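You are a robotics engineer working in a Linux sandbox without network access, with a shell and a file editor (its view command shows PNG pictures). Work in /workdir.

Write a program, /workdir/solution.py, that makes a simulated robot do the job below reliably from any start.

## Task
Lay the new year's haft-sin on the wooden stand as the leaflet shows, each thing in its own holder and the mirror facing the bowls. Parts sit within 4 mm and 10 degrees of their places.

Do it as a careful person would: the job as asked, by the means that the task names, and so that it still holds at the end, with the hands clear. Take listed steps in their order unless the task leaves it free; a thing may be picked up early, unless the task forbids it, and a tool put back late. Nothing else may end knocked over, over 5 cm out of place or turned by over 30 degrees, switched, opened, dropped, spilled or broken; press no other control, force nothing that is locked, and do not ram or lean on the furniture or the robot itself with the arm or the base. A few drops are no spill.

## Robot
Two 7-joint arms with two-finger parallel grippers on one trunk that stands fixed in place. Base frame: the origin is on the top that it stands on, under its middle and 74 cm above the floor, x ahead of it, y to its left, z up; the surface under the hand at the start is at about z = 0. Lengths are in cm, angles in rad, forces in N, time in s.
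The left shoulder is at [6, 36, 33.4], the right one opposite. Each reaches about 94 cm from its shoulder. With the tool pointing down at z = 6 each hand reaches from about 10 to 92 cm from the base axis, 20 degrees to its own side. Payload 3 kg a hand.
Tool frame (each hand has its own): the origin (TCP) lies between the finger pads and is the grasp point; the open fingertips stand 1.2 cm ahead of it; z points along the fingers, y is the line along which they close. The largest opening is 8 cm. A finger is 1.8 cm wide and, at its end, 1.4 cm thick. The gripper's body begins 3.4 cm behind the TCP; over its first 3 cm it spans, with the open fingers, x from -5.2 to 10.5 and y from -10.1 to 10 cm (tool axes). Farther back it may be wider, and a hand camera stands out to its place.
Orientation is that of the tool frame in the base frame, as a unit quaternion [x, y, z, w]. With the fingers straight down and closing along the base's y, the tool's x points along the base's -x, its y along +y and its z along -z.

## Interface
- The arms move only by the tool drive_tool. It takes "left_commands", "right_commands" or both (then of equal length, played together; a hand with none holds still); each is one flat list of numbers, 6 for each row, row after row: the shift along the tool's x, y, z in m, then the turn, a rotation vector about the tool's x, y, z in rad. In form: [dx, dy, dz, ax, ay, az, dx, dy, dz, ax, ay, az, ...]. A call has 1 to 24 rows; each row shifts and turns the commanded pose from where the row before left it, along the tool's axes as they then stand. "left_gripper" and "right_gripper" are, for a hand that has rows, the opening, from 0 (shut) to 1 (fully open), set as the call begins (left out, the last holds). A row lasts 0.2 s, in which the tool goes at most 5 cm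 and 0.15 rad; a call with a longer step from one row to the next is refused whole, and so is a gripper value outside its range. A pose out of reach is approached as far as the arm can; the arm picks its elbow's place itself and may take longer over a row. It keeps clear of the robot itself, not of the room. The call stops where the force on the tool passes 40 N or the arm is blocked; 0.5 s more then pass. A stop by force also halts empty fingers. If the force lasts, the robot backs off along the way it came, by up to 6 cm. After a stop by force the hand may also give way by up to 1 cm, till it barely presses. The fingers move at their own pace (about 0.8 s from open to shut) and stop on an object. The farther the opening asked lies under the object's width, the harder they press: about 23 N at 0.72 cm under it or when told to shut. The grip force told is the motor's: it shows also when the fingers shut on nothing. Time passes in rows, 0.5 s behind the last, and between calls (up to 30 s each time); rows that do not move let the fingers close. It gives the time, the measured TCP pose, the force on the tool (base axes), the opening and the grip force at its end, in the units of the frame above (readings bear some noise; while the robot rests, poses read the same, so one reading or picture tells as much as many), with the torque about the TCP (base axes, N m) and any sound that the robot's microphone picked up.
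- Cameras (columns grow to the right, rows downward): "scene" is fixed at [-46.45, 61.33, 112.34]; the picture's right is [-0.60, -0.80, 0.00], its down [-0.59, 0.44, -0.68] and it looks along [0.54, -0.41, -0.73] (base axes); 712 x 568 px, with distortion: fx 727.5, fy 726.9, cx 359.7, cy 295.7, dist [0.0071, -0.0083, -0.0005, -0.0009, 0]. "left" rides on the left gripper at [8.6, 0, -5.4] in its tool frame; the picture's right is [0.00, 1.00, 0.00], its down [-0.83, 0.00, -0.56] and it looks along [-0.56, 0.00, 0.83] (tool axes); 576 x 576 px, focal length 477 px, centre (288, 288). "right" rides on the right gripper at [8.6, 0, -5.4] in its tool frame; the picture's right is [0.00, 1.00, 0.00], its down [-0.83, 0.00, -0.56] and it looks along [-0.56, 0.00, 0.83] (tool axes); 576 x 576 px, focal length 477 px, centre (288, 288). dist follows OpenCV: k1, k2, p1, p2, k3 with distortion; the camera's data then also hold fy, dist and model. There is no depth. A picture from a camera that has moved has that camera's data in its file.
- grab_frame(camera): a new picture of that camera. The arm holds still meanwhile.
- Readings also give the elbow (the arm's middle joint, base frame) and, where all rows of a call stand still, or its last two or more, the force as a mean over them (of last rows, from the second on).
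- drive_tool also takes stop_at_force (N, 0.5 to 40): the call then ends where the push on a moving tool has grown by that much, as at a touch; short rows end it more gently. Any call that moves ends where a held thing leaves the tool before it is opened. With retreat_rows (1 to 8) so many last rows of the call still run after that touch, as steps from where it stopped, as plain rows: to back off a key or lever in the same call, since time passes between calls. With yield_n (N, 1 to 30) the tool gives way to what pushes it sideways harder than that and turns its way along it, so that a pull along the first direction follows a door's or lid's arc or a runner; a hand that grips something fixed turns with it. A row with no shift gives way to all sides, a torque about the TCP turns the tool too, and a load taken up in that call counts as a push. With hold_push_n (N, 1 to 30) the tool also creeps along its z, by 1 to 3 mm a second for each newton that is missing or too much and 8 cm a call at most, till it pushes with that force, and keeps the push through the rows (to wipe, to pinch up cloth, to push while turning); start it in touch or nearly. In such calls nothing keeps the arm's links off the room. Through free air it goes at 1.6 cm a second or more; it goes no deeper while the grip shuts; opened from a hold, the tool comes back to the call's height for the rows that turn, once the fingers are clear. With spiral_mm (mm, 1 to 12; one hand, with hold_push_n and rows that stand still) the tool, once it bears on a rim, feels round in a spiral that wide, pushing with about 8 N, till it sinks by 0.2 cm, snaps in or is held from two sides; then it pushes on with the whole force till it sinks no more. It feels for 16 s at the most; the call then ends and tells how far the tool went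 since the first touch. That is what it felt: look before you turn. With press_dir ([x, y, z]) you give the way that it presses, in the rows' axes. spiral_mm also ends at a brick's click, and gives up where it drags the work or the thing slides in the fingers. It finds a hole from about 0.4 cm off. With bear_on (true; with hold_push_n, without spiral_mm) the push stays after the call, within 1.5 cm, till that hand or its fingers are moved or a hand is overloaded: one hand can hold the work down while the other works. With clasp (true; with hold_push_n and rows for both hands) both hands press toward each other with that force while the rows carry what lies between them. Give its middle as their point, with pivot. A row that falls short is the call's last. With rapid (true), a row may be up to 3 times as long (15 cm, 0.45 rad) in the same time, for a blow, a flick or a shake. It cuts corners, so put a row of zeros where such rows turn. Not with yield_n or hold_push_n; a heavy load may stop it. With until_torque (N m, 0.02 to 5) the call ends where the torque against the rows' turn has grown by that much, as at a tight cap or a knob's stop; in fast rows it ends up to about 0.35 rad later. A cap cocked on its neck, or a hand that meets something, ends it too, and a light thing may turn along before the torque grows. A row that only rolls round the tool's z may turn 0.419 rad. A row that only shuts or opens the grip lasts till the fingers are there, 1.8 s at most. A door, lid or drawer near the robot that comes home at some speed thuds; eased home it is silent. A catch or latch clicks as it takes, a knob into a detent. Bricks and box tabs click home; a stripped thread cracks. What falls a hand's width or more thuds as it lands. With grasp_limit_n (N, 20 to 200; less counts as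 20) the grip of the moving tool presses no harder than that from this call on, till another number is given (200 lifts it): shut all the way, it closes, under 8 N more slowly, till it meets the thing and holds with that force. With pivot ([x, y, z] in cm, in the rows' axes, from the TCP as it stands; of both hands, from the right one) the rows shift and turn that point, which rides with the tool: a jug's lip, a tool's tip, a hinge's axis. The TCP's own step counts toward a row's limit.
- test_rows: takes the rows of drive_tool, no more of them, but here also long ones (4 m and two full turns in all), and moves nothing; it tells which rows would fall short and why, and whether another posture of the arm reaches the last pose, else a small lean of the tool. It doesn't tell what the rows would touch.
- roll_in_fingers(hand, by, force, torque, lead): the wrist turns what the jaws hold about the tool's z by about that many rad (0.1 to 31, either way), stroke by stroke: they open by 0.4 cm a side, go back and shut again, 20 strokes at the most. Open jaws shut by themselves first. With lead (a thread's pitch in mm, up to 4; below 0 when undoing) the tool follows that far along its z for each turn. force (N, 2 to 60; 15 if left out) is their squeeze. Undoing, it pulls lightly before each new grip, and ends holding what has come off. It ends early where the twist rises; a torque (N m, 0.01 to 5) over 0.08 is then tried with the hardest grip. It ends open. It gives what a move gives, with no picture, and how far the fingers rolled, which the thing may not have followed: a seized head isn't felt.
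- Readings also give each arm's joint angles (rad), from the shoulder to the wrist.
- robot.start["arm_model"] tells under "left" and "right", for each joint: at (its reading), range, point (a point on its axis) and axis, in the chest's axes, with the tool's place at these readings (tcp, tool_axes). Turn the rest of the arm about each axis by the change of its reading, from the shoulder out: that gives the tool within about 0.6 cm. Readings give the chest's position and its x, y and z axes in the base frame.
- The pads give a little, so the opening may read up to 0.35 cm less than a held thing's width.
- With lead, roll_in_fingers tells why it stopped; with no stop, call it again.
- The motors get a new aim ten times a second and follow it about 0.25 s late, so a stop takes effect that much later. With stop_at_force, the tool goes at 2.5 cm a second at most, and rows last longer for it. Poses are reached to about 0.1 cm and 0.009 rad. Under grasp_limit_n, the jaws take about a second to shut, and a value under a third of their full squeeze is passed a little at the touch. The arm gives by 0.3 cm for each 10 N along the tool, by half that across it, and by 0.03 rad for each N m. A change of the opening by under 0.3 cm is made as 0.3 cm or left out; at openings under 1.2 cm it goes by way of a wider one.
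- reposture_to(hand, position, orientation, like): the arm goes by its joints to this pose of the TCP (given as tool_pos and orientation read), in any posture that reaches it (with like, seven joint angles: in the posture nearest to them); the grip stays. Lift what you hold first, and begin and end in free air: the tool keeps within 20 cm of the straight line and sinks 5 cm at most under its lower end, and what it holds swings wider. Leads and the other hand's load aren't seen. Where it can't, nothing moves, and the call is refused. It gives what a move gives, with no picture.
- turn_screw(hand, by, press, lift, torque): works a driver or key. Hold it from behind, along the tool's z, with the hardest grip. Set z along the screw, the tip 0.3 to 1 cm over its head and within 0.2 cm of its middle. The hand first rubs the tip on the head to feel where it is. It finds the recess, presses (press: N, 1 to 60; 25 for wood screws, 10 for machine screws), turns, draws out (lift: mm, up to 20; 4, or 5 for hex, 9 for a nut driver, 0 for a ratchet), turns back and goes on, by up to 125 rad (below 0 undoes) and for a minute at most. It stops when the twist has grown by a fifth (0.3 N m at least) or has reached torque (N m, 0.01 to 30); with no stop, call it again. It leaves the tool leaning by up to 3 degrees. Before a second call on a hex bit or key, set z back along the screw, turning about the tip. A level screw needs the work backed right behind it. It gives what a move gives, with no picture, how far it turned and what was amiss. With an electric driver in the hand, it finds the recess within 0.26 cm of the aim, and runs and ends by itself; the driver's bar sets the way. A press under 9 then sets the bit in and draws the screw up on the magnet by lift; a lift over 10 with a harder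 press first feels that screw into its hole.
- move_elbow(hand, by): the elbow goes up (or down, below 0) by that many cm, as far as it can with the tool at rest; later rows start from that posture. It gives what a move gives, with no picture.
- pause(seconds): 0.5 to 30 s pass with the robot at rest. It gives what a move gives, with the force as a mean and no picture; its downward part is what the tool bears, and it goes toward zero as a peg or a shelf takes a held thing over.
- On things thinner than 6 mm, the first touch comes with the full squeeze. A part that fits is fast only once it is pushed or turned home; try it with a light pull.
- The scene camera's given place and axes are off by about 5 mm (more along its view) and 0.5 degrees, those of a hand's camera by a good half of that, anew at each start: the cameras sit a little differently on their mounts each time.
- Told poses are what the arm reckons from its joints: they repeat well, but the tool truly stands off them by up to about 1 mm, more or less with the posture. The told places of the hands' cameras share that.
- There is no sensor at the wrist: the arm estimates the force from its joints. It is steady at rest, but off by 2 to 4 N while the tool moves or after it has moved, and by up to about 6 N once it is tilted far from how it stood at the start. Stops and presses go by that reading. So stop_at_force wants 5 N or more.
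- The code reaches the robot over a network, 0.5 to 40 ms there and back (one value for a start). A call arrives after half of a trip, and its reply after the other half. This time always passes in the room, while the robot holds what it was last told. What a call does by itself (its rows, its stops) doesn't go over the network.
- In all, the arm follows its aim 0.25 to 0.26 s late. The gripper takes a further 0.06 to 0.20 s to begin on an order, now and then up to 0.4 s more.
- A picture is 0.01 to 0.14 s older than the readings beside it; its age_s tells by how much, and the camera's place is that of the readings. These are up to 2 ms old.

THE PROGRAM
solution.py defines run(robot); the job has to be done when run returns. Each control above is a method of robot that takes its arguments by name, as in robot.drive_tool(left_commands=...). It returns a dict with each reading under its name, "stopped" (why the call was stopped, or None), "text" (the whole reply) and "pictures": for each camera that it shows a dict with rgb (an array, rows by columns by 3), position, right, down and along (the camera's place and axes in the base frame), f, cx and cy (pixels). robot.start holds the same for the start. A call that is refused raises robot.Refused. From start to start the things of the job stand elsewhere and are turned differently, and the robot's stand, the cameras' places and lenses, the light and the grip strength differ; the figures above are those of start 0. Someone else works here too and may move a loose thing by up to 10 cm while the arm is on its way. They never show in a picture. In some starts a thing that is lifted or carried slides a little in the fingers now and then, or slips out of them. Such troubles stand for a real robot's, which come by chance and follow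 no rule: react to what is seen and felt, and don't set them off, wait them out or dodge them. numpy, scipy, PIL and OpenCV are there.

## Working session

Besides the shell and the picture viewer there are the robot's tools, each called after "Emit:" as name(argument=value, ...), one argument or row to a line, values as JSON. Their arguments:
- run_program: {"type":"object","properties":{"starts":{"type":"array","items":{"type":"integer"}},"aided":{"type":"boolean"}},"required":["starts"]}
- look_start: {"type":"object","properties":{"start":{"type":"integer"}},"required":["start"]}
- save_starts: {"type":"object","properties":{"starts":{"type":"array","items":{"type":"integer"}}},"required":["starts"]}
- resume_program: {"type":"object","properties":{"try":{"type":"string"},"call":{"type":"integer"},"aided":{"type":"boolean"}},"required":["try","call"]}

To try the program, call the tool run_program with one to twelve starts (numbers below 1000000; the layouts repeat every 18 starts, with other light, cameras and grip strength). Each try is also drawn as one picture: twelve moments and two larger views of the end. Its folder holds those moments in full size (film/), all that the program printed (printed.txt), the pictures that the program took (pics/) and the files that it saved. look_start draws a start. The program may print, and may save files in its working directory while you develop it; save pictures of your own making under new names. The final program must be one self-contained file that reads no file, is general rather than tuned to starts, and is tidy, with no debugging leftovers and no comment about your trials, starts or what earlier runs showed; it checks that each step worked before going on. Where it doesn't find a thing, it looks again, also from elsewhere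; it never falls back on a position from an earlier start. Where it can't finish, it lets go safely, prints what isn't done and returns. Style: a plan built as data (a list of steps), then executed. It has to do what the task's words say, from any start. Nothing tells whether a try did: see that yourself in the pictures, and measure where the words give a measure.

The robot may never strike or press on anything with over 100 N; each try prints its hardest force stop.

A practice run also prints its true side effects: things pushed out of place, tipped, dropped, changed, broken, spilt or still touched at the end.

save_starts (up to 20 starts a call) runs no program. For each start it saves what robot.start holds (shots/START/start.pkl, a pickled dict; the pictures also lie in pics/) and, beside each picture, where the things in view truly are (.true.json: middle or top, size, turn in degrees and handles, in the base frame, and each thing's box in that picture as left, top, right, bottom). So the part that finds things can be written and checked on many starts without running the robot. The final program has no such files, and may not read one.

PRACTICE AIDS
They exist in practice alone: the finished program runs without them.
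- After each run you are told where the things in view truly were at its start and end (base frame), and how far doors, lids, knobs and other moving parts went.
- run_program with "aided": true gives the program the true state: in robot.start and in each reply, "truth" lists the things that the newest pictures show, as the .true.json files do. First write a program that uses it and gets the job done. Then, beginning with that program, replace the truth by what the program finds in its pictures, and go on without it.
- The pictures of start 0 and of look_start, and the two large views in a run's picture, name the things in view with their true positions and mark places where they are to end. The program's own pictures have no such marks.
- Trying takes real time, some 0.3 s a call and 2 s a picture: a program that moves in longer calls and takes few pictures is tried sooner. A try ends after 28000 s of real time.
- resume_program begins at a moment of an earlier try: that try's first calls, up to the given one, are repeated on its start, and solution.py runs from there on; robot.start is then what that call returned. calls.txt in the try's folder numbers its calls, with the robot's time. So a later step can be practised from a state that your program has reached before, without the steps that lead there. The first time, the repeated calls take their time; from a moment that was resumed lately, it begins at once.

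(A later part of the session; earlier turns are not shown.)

```bash
cd /workdir/dev; cat p6_scene.py p7_job.py
```

```text
# ------------------------------------------------------------------------------ looking about

# Views of the table, for the left hand and mirrored for the right: target, distance, yaw, lean.
SURVEY = [((50, 16, 0), 58, 0, -15), ((18, 18, 0), 55, 0, -45), ((18, 56, 0), 55, 40, -35),
          ((50, 52, 0), 58, 10, -15)]
STAND_VIEWS = [(70, -22), (0, -5), (-90, -15), (-160, -28)]
SEARCH_SPOTS = grid([8, 28, 48, 66], np.linspace(-66, 66, 7), [0])
UNSEEN = {"leaflet": box((45, 80), (-90, 90), (0, 27)),       # where these may be till they are found
          "mirror": box((-5, 80), (-90, 90), (0, 18))}
MOVABLE = [name for name, kind in KINDS.items() if kind.grip]
FINDING_ORDER = [["stand"], ["leaflet"], ["rack"], ["egg rest"], ["mirror"], MOVABLE]


class Scene:
    """What is known of the table, and the looks of the empty hands that keep it up to date."""

    def __init__(self, robot):
        readings = dict(robot.start)
        self.arms = [Arm(robot, readings, side) for side in ("left", "right")]
        self.things, self.last_seen = [], {}

    def named(self, name):
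        return next((thing for thing in self.things if thing.name == name), None)

    def missing(self, names):
        return [name for name in names
                if sum(thing.name == name for thing in self.things) < KINDS[name].count]

    def lose(self, thing, place):
        self.things.remove(thing)
        self.last_seen[thing.name] = np.array([*place[:2], 2.0])

    def other(self, arm):
        return self.arms[arm is self.arms[0]]

    def room_along(self, arm, postures):
        """The room that the arm has in these postures: to the robot, and to everything else."""
        idle = self.other(arm)
        standing = [solid for thing in self.things for solid in thing.solids()]
        standing += [solid for name, solid in UNSEEN.items() if not self.named(name)]
        return arm.chain.room(postures, MAST + idle.chain.solids(idle.joints), [TABLE, *WALL, *standing])

    def travel(self, arm, q):
        """Take the empty hand to a posture, over everything on the table; tells whether it could."""
        def cost(way):
            own, world = self.room_along(arm, way)
            slack = max(0.0, LINK_ROOM + 0.5 - min(world[0], world[-1]))
            return crowding(np.maximum(own, -1), world + slack).max() + 0.01 * len(way)

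        if arm.tool[2, 3] < TRAVEL_HEIGHT - 1:
            arm.drive([at_height(arm.tool, TRAVEL_HEIGHT)])
        if arm.gap < OPEN - 0.2:
            arm.set_gap(OPEN)
        tried = []
        while np.abs(arm.joints - q).max() > 0.03:
            ways = joint_ways(arm.joints, q)
            costs = [np.inf if i in tried else cost(way) for i, way in enumerate(ways)]
            tried.append(np.argmin(costs))
            if min(costs) == np.inf:
                return False
            if arm.swing(ways[tried[-1]]):
                break
        return True

    def take_over(self, arm):
        """Get the other arm out of this one's way."""
        self.travel(self.other(arm), PARKED)

    def ease(self, arm, postures):
        """What it costs to look from these postures; endless where there is too little room."""
        own, world = self.room_along(arm, postures)
        return 2 * arm.chain.strain(postures) + crowding(own - 1.5, world - 1.0)

    def look_from(self, arm, target, distance, yaw, lean):
        """A list with the view from there, or an empty one if the arm can't get there."""
        self.take_over(arm)
        postures = arm.chain.postures(viewpoint(target, distance, yaw * arm.sign * DEG, lean * DEG)[None])[1]
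        for q in postures:
            if self.ease(arm, q[None])[0] < np.inf and self.travel(arm, q):
                return [picture(arm)]
        return []

    def outlooks(self, arm, target, distances, leans, screens=()):
        """Postures with a free sight of the target, the easiest first: cost, the view's yaw, joints."""
        screens = [*screens, *MAST, *[solid for one in self.arms for solid in one.chain.foot]]
        screens += [solid for thing in self.things for solid in thing.solids()
                    if not thing.kind.floor and np.linalg.norm((thing.middle - target)[:2]) > 2]
        sides = grid(distances, np.arange(-180, 180, 15) * DEG, np.array(leans) * DEG)
        tools = np.array([viewpoint(target, *side) for side in sides])
        index, postures = arm.chain.postures(tools)
        if not len(index):
            return []
        sights = np.linspace(target, moved(tools[index], CAMERA_AT[None])[:, 0], 30, axis=1)[:, 2:]
        costs = self.ease(arm, postures) + 0.1 * sides[index, 0] + squeeze(clearance(sights, screens), 0.5, 2.5)
        return [(costs[i], sides[index[i], 1], postures[i]) for i in np.argsort(costs) if costs[i] < np.inf]

    def look_round(self, target, count):
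        """Up to this many views of a place, from sides that are well apart."""
        views, yaws = [], []
        for arm in sorted(self.arms, key=lambda arm: abs(np.linalg.norm(target - arm.chain.shoulder) - 50)):
            self.take_over(arm)
            for _, yaw, q in self.outlooks(arm, target, (38, 48), (0, -15)):
                if all(abs(wrapped(yaw - other)) > 70 * DEG for other in yaws) and self.travel(arm, q):
                    views.append(picture(arm))
                    yaws.append(yaw)
                if len(views) == count:
                    return views
        return views

    def take_stock(self, names, views):
        """Enter what the views show of these kinds, and look for the rest where they show least."""
        def enter(views):
            for group in FINDING_ORDER:
                self.things += find(views, self.missing(name for name in group if name in names), self.things)

        def coverage(spot):
            return sum(view.shows(Thing("apple", pose(spot)), self.things) > 0.9 for view in views)

        enter(views)
        for spot in sorted(SEARCH_SPOTS, key=coverage) if self.missing(names) else ():
            enter(self.look_round(spot, 2))
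            if not self.missing(names):
                return

    def survey(self):
        """Find the stand, set the cameras right by its holders, and find everything round it."""
        for arm in self.arms:
            back = shifted(arm.tool, (min(0, 58 - arm.tool[0, 3]), 0, 2))
            arm.drive([back, at_height(back, 40)])
        for arm in sorted(self.arms, key=lambda arm: -arm.sign * arm.tool[1, 3]):
            self.travel(arm, PARKED)
        views = [view for arm in self.arms for target, *rest in SURVEY
                 for view in self.look_from(arm, np.array(target) * (1, arm.sign, 1), *rest)]
        self.take_stock(["stand"], views)
        stand = self.named("stand")
        if not stand:
            raise Trouble("the stand was not found")
        top = stand.place + STAND_TOP * UP
        for arm in self.arms[::-1]:
            close = [view for side in STAND_VIEWS for view in self.look_from(arm, top, 42, *side)]
            fit = calibrate(close, stand) if len(close) > 1 else None
            if not fit or fit.agreed < 0.6:
                raise Trouble("the stand's holders could not be made out")
            stand.frame = arm.stand = fit.frame
            views += close
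        self.take_stock(KINDS, views)

    def search(self, name):
        """Look for a thing, upright or fallen: where it was last seen, then all over the table."""
        near = self.last_seen.get(name, self.named("stand").place)
        for spot in [near, *sorted(SEARCH_SPOTS, key=lambda spot: np.linalg.norm(spot - near))]:
            glimpsed = find_anyhow(self.look_round(spot, 2), name, self.things)
            views = self.look_round(glimpsed.middle, 3) if glimpsed else []
            seen = find_anyhow(views, name, self.things) if glimpsed else None
            if seen:
                self.things.append(seen)
                for view in views:
                    self.refresh(view, but=seen)
                return
        raise Trouble(f"the {name} was not found")

    def refresh(self, view, but=None):
        """Bring the loose things up to date with a view; gives those that it should show but doesn't."""
        unsure = [thing for thing in self.things if thing.kind.grip and not thing.holder and thing is not but]
        gone = []
        for thing in unsure[:]:
            if view.shows(thing, self.things) > 0.7:
                seen = remeasured([view], thing, self.things, 0.5)
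                if seen.quality > FOUND:
                    thing.frame = seen.frame
                    unsure.remove(thing)
                else:
                    gone.append(thing)
        sure = [thing for thing in self.things if thing not in unsure]
        for seen in find([view], {thing.name for thing in unsure}, sure):
            thing = min((thing for thing in unsure if thing.name == seen.name),
                        key=lambda thing: np.linalg.norm(thing.place - seen.place))
            if not lies(thing.frame) and np.linalg.norm(thing.place - seen.place) < 13:
                thing.frame = seen.frame
                gone = [other for other in gone if other is not thing]
        return gone

    def review_stand(self, count):
        """Look whether the stand is still in its place, and follow it if not; gives the views."""
        stand = self.named("stand")
        views = self.look_round(stand.place + STAND_TOP * UP, count)
        guesses = [stand, *find(views, ["stand"], [])] if views else []
        seen = max((measured(views, guess, self.things, (0.5, 0.5, 0, 0, 0, DEG)) for guess in guesses),
                   key=lambda seen: seen.agreed, default=stand)
        shift = seen.frame @ np.linalg.inv(stand.frame)
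        if seen.quality > FOUND and np.linalg.norm(seen.place - stand.place) + 20 * abs(heading(shift)) > 0.4:
            for thing in [stand, *[thing for thing in self.things if thing.holder]]:
                thing.frame = shift @ thing.frame
            for arm in self.arms:
                arm.stand = shift @ arm.stand
        return views

    def stand_shift(self, view, near):
        """The move that takes the stand, round a pose on it, to where the view shows it."""
        stand = self.named("stand")
        seen = measured([view], replace(stand, frame=view.arm.stand), self.things,
                        (0.15, 0.15, 0.08, 0, 0, 0.2 * DEG), near)
        return seen.frame @ np.linalg.inv(stand.frame)


def picture(arm):
    """A view from the arm's camera, once the arm has come to rest."""
    arm.call("pause", seconds=0.5)
    return View(arm, arm.robot.grab_frame(camera=arm.side)["pictures"][arm.side])


# ------------------------------------------------------------------------------ doing the job

HOVER = 2.5                        # of a foot over its holder, where both are measured
TOUCH = 6.0                        # N
SEAT_TRIES = [(0, 0), (0, 0), (0, 1), (0, -1), (1, 0), (-1, 0), (0, 2), (0, -2), (2, 0), (-2, 0)]
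ATTEMPTS = 6
IN_PLACE, UPRIGHT = 0.35, 8 * DEG  # how far a thing that is laid may be off


class Job(Scene):
    """Takes the things to their holders."""

    def goal(self, holder):
        return self.named("stand").frame @ pose((HOLDERS[holder].x, HOLDERS[holder].y, STAND_TOP))

    def undone(self):
        return [step for step in PLAN if all(thing.holder != step["holder"] for thing in self.things)]

    def line_up(self, thing, goal):
        """Bring a hand over the thing, in a posture from which it can reach the goal; gives its route."""
        for _ in range(4):
            planned = [other.middle for other in self.things]
            for route in varied(plan_routes(self.arms, thing, goal, self.things)):
                self.take_over(route.arm)
                if self.travel(route.arm, route.joints) and route.arm.can_follow(route.path):
                    break
            else:
                return None
            if thing in self.refresh(picture(route.arm)):
                self.lose(thing, thing.place)
                raise Trouble(f"the {thing.name} is not where it was seen")
            if all(np.linalg.norm(other.middle - was) < 1 for other, was in zip(self.things, planned)):
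                return route
        raise Trouble(f"the things round the {thing.name} keep moving")

    def pick(self, route, thing):
        """Grasp the thing; gives its frame in the tool's."""
        arm, kind = route.arm, thing.kind
        yaw, lean = route.carry[0, 3:]

        def grasp():
            square = jaw_yaw(thing.frame, kind)
            return grasp_pose(thing.frame, kind, yaw if square is None else yaw + wrapped(2 * (square - yaw)) / 2, lean)

        entry = backed(grasp(), ENTRY)
        arm.move([at_height(entry, TRAVEL_HEIGHT), entry], gap=kind.width + PLAY)
        seen = remeasured([picture(arm)], thing, self.things, 0.4)
        if seen.quality < FOUND:
            raise Trouble(f"the {thing.name} is not under the hand")
        thing.frame = seen.frame
        arm.move([backed(grasp(), ENTRY - 1)])
        if not arm.drive([grasp()], stop_at_force=10):
            arm.set_gap(0)
        if not grips(arm, thing):
            let_go(arm, thing)
            raise Trouble(f"the fingers did not get hold of the {thing.name}")
        return as_held(arm.tool, thing.frame, kind)

    def watch(self, arm, thing):
        """Bring the other hand to where it sees what this one holds, best from along the jaws."""
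        screens = [ball(point, 0.5) for point in moved(arm.tool, hand_points(arm.gap))]
        screens += [ball(*one) for one in zip(arm.chain.balls(arm.joints[None])[1][0], LINK_RADII)]
        jaws = np.arctan2(arm.tool[1, 1], arm.tool[0, 1])
        outlooks = self.outlooks(self.other(arm), thing.place + 2 * UP, (30, 38, 46), (0, 15, 30), screens)
        outlooks.sort(key=lambda outlook: outlook[0] + 8 * np.sin(outlook[1] - jaws) ** 4)
        return any(self.travel(self.other(arm), q) for _, _, q in outlooks[:5])

    def sight_in_hand(self, arm, thing, held, goal, rim, watched):
        """Measure the held thing against the stand; gives its frame in the tool's, and the goal.

        It takes two views to follow a thing that has slid far in the fingers.
        """
        views = [picture(arm)]
        tool = views[0].tool
        thing.frame = tool @ held
        shift = self.stand_shift(views[0], goal) if rim else np.eye(4)
        if watched:
            views.append(picture(self.other(arm)))
            views[1].screens += [*views[0].screens, moved(tool, HAND_BODY)]
            views[1].told = shift @ np.linalg.inv(self.stand_shift(views[1], goal)) @ views[1].told
        jaws = pose(tool[:3, 3], np.arctan2(-tool[0, 1], tool[1, 1]) * UP)
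        fits = [measured(views, thing, self.things, size * np.array(thing.kind.slide), jaws)
                for size in ((1, 4) if watched else (1,))]
        thing.frame = fits[-1].frame if fits[-1].agreed > fits[0].agreed + 0.04 else fits[0].frame
        return np.linalg.inv(tool) @ thing.frame, shift @ goal

    def setting(self, arm, thing, held, goal):
        """The tool pose, turned as little as may be, that sets what it holds at the goal.

        Where that is tight the hand goes round the thing, or leaves a stout one askew to settle by itself.
        """
        kind, carried = thing.kind, arm.tool @ held
        turn = turn_onto(carried[:3, 2], goal[:3, 2]) if kind.round else carried[:3, :3] @ turn_between(carried, goal)
        ways = [(yaw, share) for yaw in (np.arange(-24, 25, 4) * DEG if kind.round else [0])
                for share in ((1, 0.5, 0) if kind.stout else [1])]
        tools = np.array([pose(turn=yaw * UP) @ pose(turn=share * turn) @ arm.tool for yaw, share in ways])
        tools = shifted(tools, goal[:3, 3] - (tools @ held)[:, :3, 3])
        solids = [TABLE] + [solid for other in self.things if other is not thing for solid in other.solids()]
        postures, reached = arm.chain.follow(np.tile(arm.joints, (len(tools), 1)), tools[:, None])
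        links = arm.chain.room(postures[:, 0], [], WALL, solids)[1]
        costs = (squeeze(hand_room(tools, kind.width + PLAY, solids), 0, 0.8) + squeeze(links, 0, 2) + 9 * ~reached
                 + [4 * abs(yaw) + 25 * (1 - share) * np.linalg.norm(turn) for yaw, share in ways])
        if costs.min() == np.inf:
            raise Trouble(f"the hand has no room to set the {thing.name} down as it holds it")
        return tools[np.argmin(costs)]

    def seat(self, arm, thing, grasped, goal, rim):
        """Lower the thing inside a rim of this height, and feel that it stands on the bottom.

        A stout thing that catches on the rim a second time is left to slide in by itself.
        """
        kind, held, seen, watched = thing.kind, grasped, goal, False
        for tried, aside in enumerate(SEAT_TRIES[:4 if kind.stout else None]):
            arm.move([shifted(self.setting(arm, thing, held, seen), (rim + HOVER) * UP)], stride=2.0)
            thing.frame = arm.tool @ held
            watched = watched or (rim and (kind.watched or tried) and self.watch(arm, thing))
            check_grip(arm, thing)
            held, seen = self.sight_in_hand(arm, thing, grasped, goal, rim, watched)
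            aim = shifted(seen, (*np.multiply(aside, kind.leeway), 0))
            arm.move([shifted(self.setting(arm, thing, held, aim), (rim + HOVER - 0.5) * UP)], stride=0.8)
            seated = shifted(arm.tool, aim[:3, 3] - (arm.tool @ held)[:3, 3])
            touched = arm.drive([shifted(seated, (rim + 0.5) * UP), shifted(seated, -UP)],
                                stride=(0.45, 0.2), stop_at_force=TOUCH)
            check_grip(arm, thing)
            thing.frame = arm.tool @ held
            enough = rim + 0.4 if kind.stout and tried else np.clip(0.55 * rim, 0.45, 0.8)
            if touched and thing.place[2] - seen[2, 3] < enough:
                return
            arm.move([shifted(arm.tool, UP)])
        raise Trouble(f"the {thing.name} does not go down into its place")

    def bring(self, route, thing, goal, rim=0.0):
        """Take the thing to the goal. After trouble it is put back, or looked for if it has fallen."""
        arm, way = route.arm, tool_pose(route.carry)
        held = self.pick(route, thing)
        grasp = arm.tool
        try:
            arm.move([at_height(grasp, way[0, 2, 3])], stride=1.5)
            check_grip(arm, thing)
            arm.move(way, stride=3.0, swing=0.1)
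            check_grip(arm, thing)
            self.seat(arm, thing, held, goal, rim)
        except Trouble:
            arm.call("pause", seconds=1)
            self.take_over(arm)
            if grips(arm, thing):
                put_back(arm, way, grasp)
                thing.frame = arm.tool @ held
                let_go(arm, thing)
            else:
                self.lose(thing, arm.tool[:3, 3])
            raise
        self.take_over(arm)
        let_go(arm, thing)

    def sits(self, thing, goal, views, spread):
        """Whether the views, each set right by the stand, show the thing at the goal."""
        if not views:
            return False
        for view in views:
            view.told = np.linalg.inv(self.stand_shift(view, goal)) @ view.told
        seen = measured(views, thing, self.things, spread, pose(thing.middle))
        thing.frame, thing.quality = faced(views, seen), seen.quality
        return (thing.quality > FOUND and np.linalg.norm(turn_between(goal, thing.frame)) < UPRIGHT
                and np.linalg.norm(thing.middle - moved(goal, thing.kind.middle[None])[0]) < IN_PLACE)

    def check(self, thing, holder, views):
        """Enter the thing as laid if it sits in the holder; where the views leave a doubt, look round it."""
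        goal = thing.frame = self.goal(holder)
        laid = (self.sits(thing, goal, views, (0.3, 0.3, 0, 0.03, 0.03, 0)) and thing.quality > 0.8
                or self.sits(thing, goal, self.look_round(thing.middle, 3), (0.6, 0.6, 0.5, 0.12, 0.12, 0)))
        thing.holder = holder if laid else None
        if not laid and thing.quality < FOUND:
            self.lose(thing, goal[:3, 3])

    def make_way(self, thing, goal):
        """Set the thing, or one that stands in its way, down where that frees a route to the goal."""
        for mover, spot in islice(detours(self.arms, thing, goal, self.things), 4):
            route = self.line_up(mover, spot)
            if route:
                return self.bring(route, mover, spot)
        raise Trouble(f"no arm can bring the {thing.name} to its place")

    def attempt(self, name, holder):
        """Try once to get a thing of this kind into the holder, or to clear the way for that."""
        goal = self.goal(holder)
        while self.missing([name]):
            self.search(name)
        thing = min((thing for thing in self.things if thing.name == name and not thing.holder),
                    key=lambda thing: np.linalg.norm(thing.place - goal[:3, 3]) - 1e3 * lies(thing.frame))
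        if np.linalg.norm(thing.place - goal[:3, 3]) < IN_PLACE:
            self.check(thing, holder, [])
            if thing.holder or thing not in self.things:
                return
        route = self.line_up(thing, goal)
        if not route:
            return self.make_way(thing, goal)
        self.bring(route, thing, goal, HOLDERS[holder].top - STAND_TOP)
        self.check(thing, holder, [picture(route.arm)])

    def lay(self, step):
        """Do one step of the plan, beginning anew after each trouble."""
        trouble = Trouble(f"the {step['thing']} does not sit in its place")
        for _ in range(ATTEMPTS):
            try:
                self.attempt(step["thing"], step["holder"])
            except Trouble as latest:
                trouble = latest
                self.review_stand(2)
            if step not in self.undone():
                return
        raise trouble

    def inspect(self):
        """Look over the whole stand, and strike out what no longer sits in its holder."""
        views = self.review_stand(4)
        for thing in [thing for thing in self.things if thing.holder]:
            self.check(thing, thing.holder, [view for view in views if view.shows(thing, self.things) > 0.5])


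def grips(arm, thing):
    return 0.6 * thing.kind.width < arm.gap < thing.kind.width + 0.4


def check_grip(arm, thing):
    if not grips(arm, thing):
        raise Trouble(f"the {thing.name} is no longer in the fingers")


def let_go(arm, thing):
    arm.set_gap(thing.kind.width + PLAY)
    arm.move([backed(arm.tool, ENTRY)], stride=1.0)


def put_back(arm, way, grasp):
    """Take what the hand holds back along its way, and set it down where it was taken up."""
    nearest = np.argmin(np.linalg.norm(way[:, :2, 3] - arm.tool[:2, 3], axis=1))
    arm.drive([at_height(arm.tool, way[nearest, 2, 3]), *way[nearest::-1], shifted(grasp, 3 * UP)],
              stride=2.0, swing=0.1)
    arm.drive([at_height(arm.tool, grasp[2, 3] - 1)], stride=0.2, stop_at_force=TOUCH)


def run(robot):
    job = Job(robot)
    try:
        job.survey()
        for _ in range(3):
            for step in job.undone():
                job.lay(step)
            job.inspect()
            if not job.undone():
                break
    except Trouble as trouble:
        print(f"Stopped: {trouble}.")
    for arm in job.arms:
        job.travel(arm, PARKED)
    for step in job.undone():
        print(f"Not done: step {step['step']}, the {step['thing']} into the {step['holder']}.")
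```

```bash
cd /workdir/dev; cat tracer.py; cat x_drop.py; cat t_plan.py t_park.py; cat wrapper.py; cat ed.py; cat devlib.py; cat t_fall.py; cat sm.sh
```

```text
# dev-only tracing of hs.Job
import resource,faulthandler,sys,pickle,traceback,time,numpy as np,cv2
sys.path.insert(0,'/workdir/dev')
import hs
from hs import *
from devlib import NAMES,vec
LOG=open('trace.txt','w'); VIEWS=[]; STATE={'truth':[],'n':0,'t':0,'job':None}
faulthandler.enable(LOG)
def say(*a): print(*a,file=LOG,flush=True)
class Spy:
    def __init__(s,r): s._r=r; s.start=r.start; s.Refused=r.Refused
    def __getattr__(s,n):
        f=getattr(s._r,n)
        def g(**k):
            STATE['n']+=1
            r=f(**k)
            if n=='grab_frame': STATE['truth']=r.get('truth') or []; STATE['pic']=r['pictures'][k['camera']]
            if n=='test_rows' and 'fall short' in r['text']: say('   test_rows:',r['text'][:200].replace('\n',' '))
            if r.get('time'): STATE['t']=r['time']
            if 'left the tool' in (r.get('stopped') or ''): say('   DROP at',r['left_tool_pos'] if 'left_commands' in k else r['right_tool_pos'])
            elif r.get('stopped') and not k.get('stop_at_force')==TOUCH: say('   stopped',n,r['stopped'][:150])
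            return r
        return g
def true_of(th):
    tr=[t for t in STATE['truth'] if NAMES.get(t['name'])==th.name]
    return min(tr,key=lambda t:np.linalg.norm(np.array(t['centre'])-th.middle)) if tr else None
def true_err(th):
    t=true_of(th)
    if not t: return ''
    return 'err %s truetilt %s'%(np.r_[th.middle[:2]-t['centre'][:2],moved(th.frame,th.kind.hull)[:,2].min()-t['foot_top_z'][0] if lies(th.frame) else th.place[2]-t['foot_top_z'][0]],t['tilt'])
def wrap(cls,name,before=None,after=None):
    f=getattr(cls,name)
    def g(*a,**k):
        if before: before(*a,**k)
        r=f(*a,**k)
        if after: after(r,*a,**k)
        return r
    setattr(cls,name,g)
def keep(v,arm):
    v.n=len(VIEWS); VIEWS.append(dict(side=arm.side,pic=dict(STATE['pic'],rgb=cv2.imencode('.png',STATE['pic']['rgb'])[1]),gap=arm.gap,mount=arm.camera_mount,fix=arm.camera_fix.copy(),truth=STATE['truth'],fits=[],things=[(t.name,t.frame.copy(),t.holder) for t in STATE['job'].things],tool=arm.tool,call=STATE['n']))
wrap(hs,'picture',after=keep)
wrap(Scene,'__init__',before=lambda job,r:STATE.update(job=job))
def meas(r,views,thing,things,spread,pivot=None):
    names=[sys._getframe(i).f_code.co_name for i in (2,3,4)]
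    caller=next(n for n in names if n not in('remeasured','<genexpr>','<listcomp>','g'))
    if caller in('sightings','refresh'): return
    for w in views: VIEWS[w.n]['fits'].append((caller,r.name,thing.frame.copy(),camera_frame(VIEWS[w.n]['pic'])@np.linalg.inv(w.told)@r.frame))
    P=thing.frame if pivot is None else pivot
    d=vec(np.linalg.inv(P)@r.frame@np.linalg.inv(thing.frame)@P)
    if r.name=='stand':
        if names[1]=='sight_in_hand' or caller!='stand_shift': say(f'   v{views[0].n} stand a{r.agreed:.2f} {d[:3]}')
    else: say(f'   v{[v.n for v in views]} {caller} {r.name} q{r.quality:.2f} a{r.agreed:.2f} change {d} tilt {tilt(r.frame)/DEG:.1f}',true_err(r))
wrap(hs,'measured',after=meas)
wrap(Scene,'survey',after=lambda r,job:say('survey t',STATE['t'],'views',len(VIEWS),[(t.name,round(t.quality,2)) for t in job.things if t.quality<.7],'missing',job.missing(KINDS),vec(job.named('stand').frame),*[vec(a.camera_fix) for a in job.arms]))
wrap(Job,'attempt',before=lambda job,n,h:say('LAY',n,h,'t',STATE['t'],'call',STATE['n']))
wrap(Job,'inspect',before=lambda job:say('LAY inspect t',STATE['t'],'call',STATE['n']))
wrap(Scene,'search',before=lambda job,*a:say('  SEARCH',a,job.last_seen.get(a[0])),after=lambda r,job,n:say('  FOUND',job.things[-1].middle,'tilt',round(tilt(job.things[-1].frame)/DEG),true_err(job.things[-1])))
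wrap(Scene,'travel',after=lambda r,job,arm,q:r or say('   NO TRAVEL',arm.side,arm.joints,q))
wrap(Job,'line_up',after=lambda r,job,th,g:say('  route',r and (r.arm.side,r.carry[0]/[1,1,1,DEG,DEG],r.carry[-1]/[1,1,1,DEG,DEG],round(r.cost,1))))
wrap(Job,'pick',after=lambda r,job,route,th:say('  held',vec(r)[:3],'gap',route.arm.gap))
def drove(r,arm,path,**k):
    if k.get('stop_at_force')==TOUCH: say('   touch miss',arm.tool[:3,3]-path[-1][:3,3]-UP,'gap',arm.gap,bool(r))
wrap(Job,'watch',after=lambda r,job,arm,th:say('  watch',r,job.other(arm).tool[:3,3]))
def sat(r,job,th,goal,views,spread):
    if views: say('  sits',r,'off',th.middle-moved(goal,th.kind.middle[None])[0])
wrap(Job,'sits',after=sat)
wrap(Job,'make_way',before=lambda *a:say('  MAKE WAY'))
wrap(Arm,'drive',after=drove)
oi=Trouble.__init__
def ti(s,*a):
    if 'does not sit' not in a[0]: say('  TROUBLE',*a,'t',STATE.get('t'),'call',STATE['n'])
    oi(s,*a)
Trouble.__init__=ti
def verdict():
    """true errors of the things against their holders, from the newest truths"""
    last={}
    for v in VIEWS:
        for t in v['truth']:
            n=NAMES.get(t['name'])
            if n=='candle': n+='L' if t['centre'][1]>STATE['job'].named('stand').place[1] else 'R'
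            last[n]=t
    if 'stand' not in last: return
    S=true_stand=pose((*last['stand']['centre'][:2],0),(0,0,(last['stand']['yaw']+90)*DEG)); out=[]; ok=True
    for st in PLAN:
        n=st['thing']+({'left socket':'L','right socket':'R'}.get(st['holder'],'')); h=HOLDERS[st['holder']]
        if n not in last: out.append(n+' unseen'); ok=False; continue
        t=last[n]; e=np.r_[np.array(t['centre'][:2])-moved(S,np.array([[h.x,h.y,0]]))[0,:2],t['foot_top_z'][0]-1.8]
        if np.linalg.norm(e)>.21 or t['tilt']>3: out.append(f"{n} {e} tilt {t['tilt']}")
        ok&=np.linalg.norm(e)<.4 and t['tilt']<10
    say('VERDICT','ok' if ok else 'BAD',last['stand']['centre'],*out)
def run(robot,main=None):
    t0=time.process_time()
    try: (main or hs.run)(Spy(robot))
    except Exception: say(traceback.format_exc()[-900:]); print(traceback.format_exc()[-150:])
    try: verdict()
    except Exception: say(traceback.format_exc()[-300:])
    say('END t',STATE.get('t'),'cpu',round(time.process_time()-t0),'views',len(VIEWS),'MB',resource.getrusage(0).ru_maxrss//1024); pickle.dump(VIEWS,open('views.pkl','wb'))
# practice experiments: wheatgrass grasp variants / own deliberate drops
import os,tracer
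from tracer import *
S=int(os.getcwd().split('start')[-1]); rng=np.random.default_rng(S)
def truth_of(job,arm,name,near):
    for cam in (arm.side,'scene'):
        arm.robot.grab_frame(camera=cam)
        tr=[t for t in STATE['truth'] if NAMES.get(t['name'])==name and not any(o.name==name and o.holder and np.linalg.norm(o.middle-t['centre'])<1.5 for o in job.things)]
        if tr: return min(tr,key=lambda t:np.linalg.norm(np.array(t['centre'])-near))
def grass(robot):
    job=Job(robot); job.survey(); th=job.named('wheatgrass'); k=th.kind
    for lean,short,grip in [(-58,.5,3.2),(-62,.5,3.2),(-62,.75,3.3),(-66,.5,3.5),(-54,.5,3.2),(-58,.8,3.3),(-62,.3,3.2)]:
        k.leans,k.short,k.grip=(lean,),short,grip
        route=job.line_up(th,job.goal('back middle ring'))
        if not route: say('V',lean,short,grip,'no route'); continue
        arm=route.arm; out=[]; og=arm.set_gap
        def note():
            t=truth_of(job,arm,'wheatgrass',th.middle); out.append((t['centre'],t['tilt']))
        def sg(g): note(); out.append(arm.readings[arm.side+'_ft_force']); og(g); note()
        note(); arm.set_gap=sg; job.pick(route,th); arm.set_gap=og; g=arm.tool
        arm.move([shifted(g,6*UP)],stride=1.5); note(); arm.move([shifted(g,(3,3,8)),shifted(g,6*UP)],stride=3); note()
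        arm.move([shifted(g,UP)],stride=1.5); arm.drive([shifted(g,-UP)],stride=.2,stop_at_force=6); let_go(arm,th)
        say('V',lean,short,grip,*out)
def drops(robot):
    job=Job(robot); job.survey()
    for step in PLAN:
        try:
            if rng.random()<(.55 if step['thing']!='mirror' else .7) and step['thing']!='apple' : job.attempt(step['thing'],step['holder']); continue
            goal=job.goal(step['holder']); th=min((t for t in job.things if t.name==step['thing'] and not t.holder),key=lambda t:np.linalg.norm(t.place-goal[:3,3]))
            route=job.line_up(th,goal)
            if not route: continue
            arm=route.arm; way=tool_pose(route.carry); job.pick(route,th); arm.move([at_height(arm.tool,way[0,2,3])],stride=1.5)
            k=rng.integers(1,11); arm.move(way[:k],stride=3,swing=.1); at=arm.tool[:3,3]
            arm.drive(way[k-1:],stride=3,swing=.1,gap=th.kind.width+1); arm.call('pause',seconds=3)
            job.lose(th,at); job.travel(arm,PARKED); t=truth_of(job,arm,th.name,at); n=len(VIEWS)
            if not t: job.look_round(at*(1,1,0),2); t=truth_of(job,arm,th.name,at)
            if t: n=len(VIEWS); job.look_round(np.array(t['centre'])+rng.normal(0,1,3)*(1,1,0),4)
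            say('D',th.name,'from',at,'to',t and (t['centre'],t['tilt']),'views',n,len(VIEWS))
            if t:
                for v in VIEWS[n:]: v['fallen']=(th.name,t)
                th.frame=pose(np.array(t['centre'])-th.kind.middle); th.holder='junk'; job.things.append(th)
        except Trouble: pass
def run(robot): tracer.run(robot,grass if S in(8,0) else drops)
from devlib import *
LAY=pickle.load(open('lay.pkl','rb'))
class R: pass
def setup(s):
    r=R(); r.start=pickle.load(open(f'/workdir/shots/{s}/start.pkl','rb')); rd=dict(r.start)
    arms=[Arm(r,rd,x) for x in('left','right')]; things=[Thing(NAMES[t['name']],true_frame(t)) for t in LAY[s]]
    if not any(t.name=='stand' for t in things): things.append(Thing('stand',pose((33.2,0,0))))
    if not any(t.name=='leaflet' for t in things): things.append(Thing('leaflet',pose((55.5,[t for t in things if t.name=='stand'][0].place[1]-32,0))))
    return arms,things
if __name__=='__main__':
  for s in map(int,sys.argv[1:]):
    arms,things=setup(s); stand=[t for t in things if t.name=='stand'][0]; out=[]; t0=time.time()
    for step in PLAN:
        c=[t for t in things if t.name==step['thing'] and not t.holder]
        if not c: continue
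        h=HOLDERS[step['holder']]; goal=stand.frame@pose((h.x,h.y,STAND_TOP)); th=min(c,key=lambda t:np.linalg.norm(t.place-goal[:3,3]))
        rs=plan_routes(arms,th,goal,things)
        if rs: r=rs[0]; out.append(f'{th.name[:3]} {r.arm.side[0]}{r.carry[0,4]/DEG:.0f} h{r.carry[0,2]:.0f} c{r.cost:.0f}')
        else: out.append(f'**{th.name} {th.place[:2]}')
        th.frame=goal; th.holder=step['holder']
    print(s,'%.0fs'%(time.time()-t0),' | '.join(out),flush=True)
from t_plan import *
from multiprocessing import Pool
def go(a):
    s,parked=a
    arms,things=setup(s); stand=[t for t in things if t.name=='stand'][0]; out=[]; cs=[]
    if parked:
        for arm in arms: arm.parked=np.array(parked)
    for step in PLAN:
        c=[t for t in things if t.name==step['thing'] and not t.holder]
        if not c: continue
        h=HOLDERS[step['holder']]; goal=stand.frame@pose((h.x,h.y,STAND_TOP)); th=min(c,key=lambda t:np.linalg.norm(t.place-goal[:3,3]))
        rs=plan_routes(arms,th,goal,things)
        if rs: cs.append(rs[0].cost)
        else:
            t0=time.time(); d=next(detours(arms,th,goal,things),None)
            out.append(f'{s}:{th.name[:4]}({th.place[0]:.0f},{th.place[1]:.0f})'+(f'>{"" if d[0] is th else d[0].name[:4]}({d[1][0,3]:.0f},{d[1][1,3]:.0f})' if d else '**FAIL')+f'{time.time()-t0:.0f}s')
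            if d: d[0].frame=d[1]
        th.frame=goal; th.holder=step['holder']
    return out,cs
if __name__=='__main__':
  for parked in eval(sys.argv[1]):
    t0=time.time()
    with Pool(2) as p: R=p.map(go,[(s,parked) for s in (eval(sys.argv[2]) if len(sys.argv)>2 else range(18))],1)
    print(parked,'%.0fs'%(time.time()-t0),'mean cost %.2f'%np.mean(sum([r[1] for r in R],[])),*sum([r[0] for r in R],[]),flush=True)
import sys; sys.path.insert(0,'/workdir/dev')
from tracer import run
def sub(f,*pairs):
    s=open(f).read()
    for a,b in zip(pairs[::2],pairs[1::2]):
        assert s.count(a)==1,(f,a,s.count(a))
        s=s.replace(a,b)
    open(f,'w').write(s)
import pickle,sys,glob,cv2,numpy as np,time
sys.path.insert(0,'/workdir/dev')
import hs
from hs import *
from dump import load,sheet
np.set_printoptions(precision=2,suppress=True,linewidth=170)
NAMES={'sumac bowl':'sumac','samanu bowl':'samanu','coin bowl':'coins','oleaster bowl':'oleaster','vinegar bowl':'vinegar','garlic bowl':'garlic','wheatgrass bowl':'wheatgrass','small apple':'apple','brass mirror':'mirror','red taper candle':'candle','blue wooden egg':'blue egg','yellow wooden egg':'yellow egg','leaflet':'leaflet','candle holder':'rack','egg rest':'egg rest','wooden stand':'stand'}
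class FakeArm:
    def __init__(s,side,tool,pic):
        s.side=side; s.gap=8.0; s.camera_fix=np.eye(4); s.camera_mount=np.linalg.inv(tool)@camera_frame(pic); s.white=np.full(3,5.2,"f4")
def views_of(s):
    L=load(s); arms={}; V=[]
    for v in L:
        if v['side'] not in arms: arms[v['side']]=FakeArm(v['side'],v['tool'],v['pic'])
        w=View(arms[v['side']],v['pic']); w.rgb=v['pic']['rgb']; w.tag=v['tag']; w.truth=v['truth']; V.append(w)
    T=[]
    for v in L:
        for x in v['truth']:
            if not any(x['name']==t['name'] and np.allclose(x['centre'],t['centre'],atol=.5) for t in T): T.append(x)
    return arms,V,pickle.load(open("/workdir/dev/lay.pkl","rb"))[s%18]
def draw(v,items,scale=1,crop=None,mask=None):
    im=v.rgb.astype("u1")
    if mask is not None: im[mask<.5]//=2
    im=cv2.resize(im,None,fx=scale,fy=scale,interpolation=cv2.INTER_CUBIC); allp=[]
    for frame,shapes in items:
        p,n=v.contours(frame,shapes) if isinstance(shapes,Kind) else v.outline(frame,shapes,3); uv=(v.project(moved(frame,p))+.5)*scale-.5; allp.append(uv)
        for u in uv:
            if abs(u).max()<5000: cv2.circle(im,(int(round(u[0])),int(round(u[1]))),0 if scale<2 else 1,(255,0,255),-1)
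    if crop:
        uv=np.vstack(allp); c=(uv.min(0)+uv.max(0))/2
        im=cv2.getRectSubPix(im,(crop,crop),(float(int(c[0])),float(int(c[1]))))
    return im
def vec(F): return np.r_[F[:3,3],Rotation.from_matrix(F[:3,:3]).as_rotvec()/DEG]
def true_frame(t):
    n=NAMES[t['name']]; F=pose((t['centre'][0],t['centre'][1],t['foot_top_z'][0]),(0,0,(t['yaw']+90)*DEG if not KINDS[n].round else 0))
    if n=='leaflet': F=F@pose((-9.65,0,0))
    return F
def calibrated(s):
    FX=pickle.load(open('/workdir/dev/fx.pkl','rb')); arms,V,T=views_of(s)
    for side in arms: arms[side].camera_fix=FX[s,side]
    return arms,V,pickle.load(open("/workdir/dev/lay.pkl","rb"))[s%18]
def old_views(run):
    B=pickle.load(open(f'/workdir/runs/{run}_start12/log.pkl','rb')); fx=np.load('/workdir/dev/ba1.npy'); out=[]
    for b in B:
        if b['cam']=='scene': out.append(None); continue
        st=b['st']; side=b['cam']; tool=pose(st[side+'_tool_pos'],Rotation.from_quat(st[side+'_orientation']).as_rotvec())
        a=FakeArm(side,tool,b['pic']); f=fx[:6] if side=='right' else fx[6:12]; a.camera_fix=pose(f[:3],f[3:]); a.gap=st[side+'_finger_gap']
        out.append(View(a,b['pic']))
    return out
def run_views(run,only=None):
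    L=pickle.load(open(sorted(glob.glob(f'/workdir/runs/{run}*/views.pkl'),key=len)[0],'rb')); V=[]; white={}
    for i,v in enumerate(L):
        if only is not None and i not in only and i>8: V.append(None); continue
        if v['pic']['rgb'].ndim<3: v['pic']['rgb']=cv2.imdecode(v['pic']['rgb'],1)
        a=FakeArm(v['side'],np.eye(4),v['pic']); a.camera_mount=v['mount']; a.camera_fix=v['fix']; a.gap=v['gap']; a.white=white.get(v['side'],a.white)
        w=View(a,v['pic']); w.rgb=v['pic']['rgb']; white[v['side']]=a.white; w.d=v; w.truth=v['truth']; w.things=[Thing(n,f,1,h) for n,f,h in v['things']]; V.append(w)
    return V
def show_fits(V,idx,cols=3,scale=1,out='a.png',only=None,pick=slice(None)):
    sheet([draw(V[i],[(f[3],KINDS[f[1]]) for f in V[i].d['fits'] if only is None or f[1]==only][pick],scale) for i in idx],cols,1,out)
def case_views(c):
    V=[]; white={}
    for v in c['views']:
        pic=dict(v['pic']); 
        if pic['rgb'].ndim<3: pic['rgb']=cv2.imdecode(pic['rgb'],1)
        a=FakeArm(v['side'],np.eye(4),pic); a.camera_mount=v['mount']; a.camera_fix=v['fix']; a.gap=v['gap']; a.white=white.get(v['side'],a.white)
        w=View(a,pic); w.rgb=pic['rgb']; white[v['side']]=a.white; w.d=v; w.truth=v['truth']; w.things=[Thing(n,f,1,h) for n,f,h in v['things']]; V.append(w)
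    return V
def crop_at(v,p,size=110,scale=1.6,im=None):
    u=v.project(np.array(p,float)); return cv2.resize(cv2.getRectSubPix(v.rgb if im is None else im,(size,size),(float(u[0]),float(u[1]))),None,fx=scale,fy=scale,interpolation=cv2.INTER_CUBIC)
from devlib import *
C=pickle.load(open('fallen.pkl','rb')); ims=[]; OUT={}
idx=[int(a) for a in sys.argv[2:]] or range(len(C)); nv=int(sys.argv[1])
for i in idx:
    c=C[i]; V=case_views(c)[:nv]; t=c['truth']; things=V[0].things; t0=time.time()
    for th in things:
        if th.name!='stand' and th.kind.grip:
            tr=[x for v in V for x in v.truth if NAMES.get(x['name'])==th.name]
            if tr:
                x=min(tr,key=lambda x:np.linalg.norm(np.array(x['centre'])-th.middle))
                if np.linalg.norm(np.array(x['centre'])-th.middle)>1: th.frame=shifted(th.frame,np.array(x['centre'])-th.middle)
    f=find_anyhow(V,c['name'],things)
    if f:
        OUT[i]=f.frame
        print(i,c['name'],'true',t['tilt'],'got %.0f'%(tilt(f.frame)/DEG),'err',f.middle-t['centre'],'q%.2f a%.2f %.1fs'%(f.quality,f.agreed,time.time()-t0),'***'*int(abs(tilt(f.frame)/DEG-t['tilt'])>6 or np.linalg.norm(f.middle-t['centre'])>.35))
        for v in V[:4]: ims.append(crop_at(v,t['centre'],120,1.5,draw(v,[(f.frame,f.kind)])))
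    else: print(i,c['name'],t['tilt'],'NONE ***')
if len(idx)<12: sheet(ims,8,1,'a.png')
else: pickle.dump(OUT,open('fallen_fit.pkl','wb'))
#!/bin/bash
# short summary of traces: sm.sh 013
for d in /workdir/runs/$1_*; do echo "== $(basename $d) $(tail -1 $d/trace.txt | cut -c1-60) touches $(grep -c 'touch miss' $d/trace.txt) $(grep VERDICT $d/trace.txt | cut -c1-300)"; grep -E "^LAY|TROUBLE|DROP|SEARCH|FOUND|MAKE|sits False|watch False|Error|test_rows|stopped|NO TRAVEL" $d/trace.txt | awk '/^LAY/{l=$0;next}{if(l!=""){print l;l=""};print}' | cut -c1-${2:-130} | head -${3:-25}; done
```

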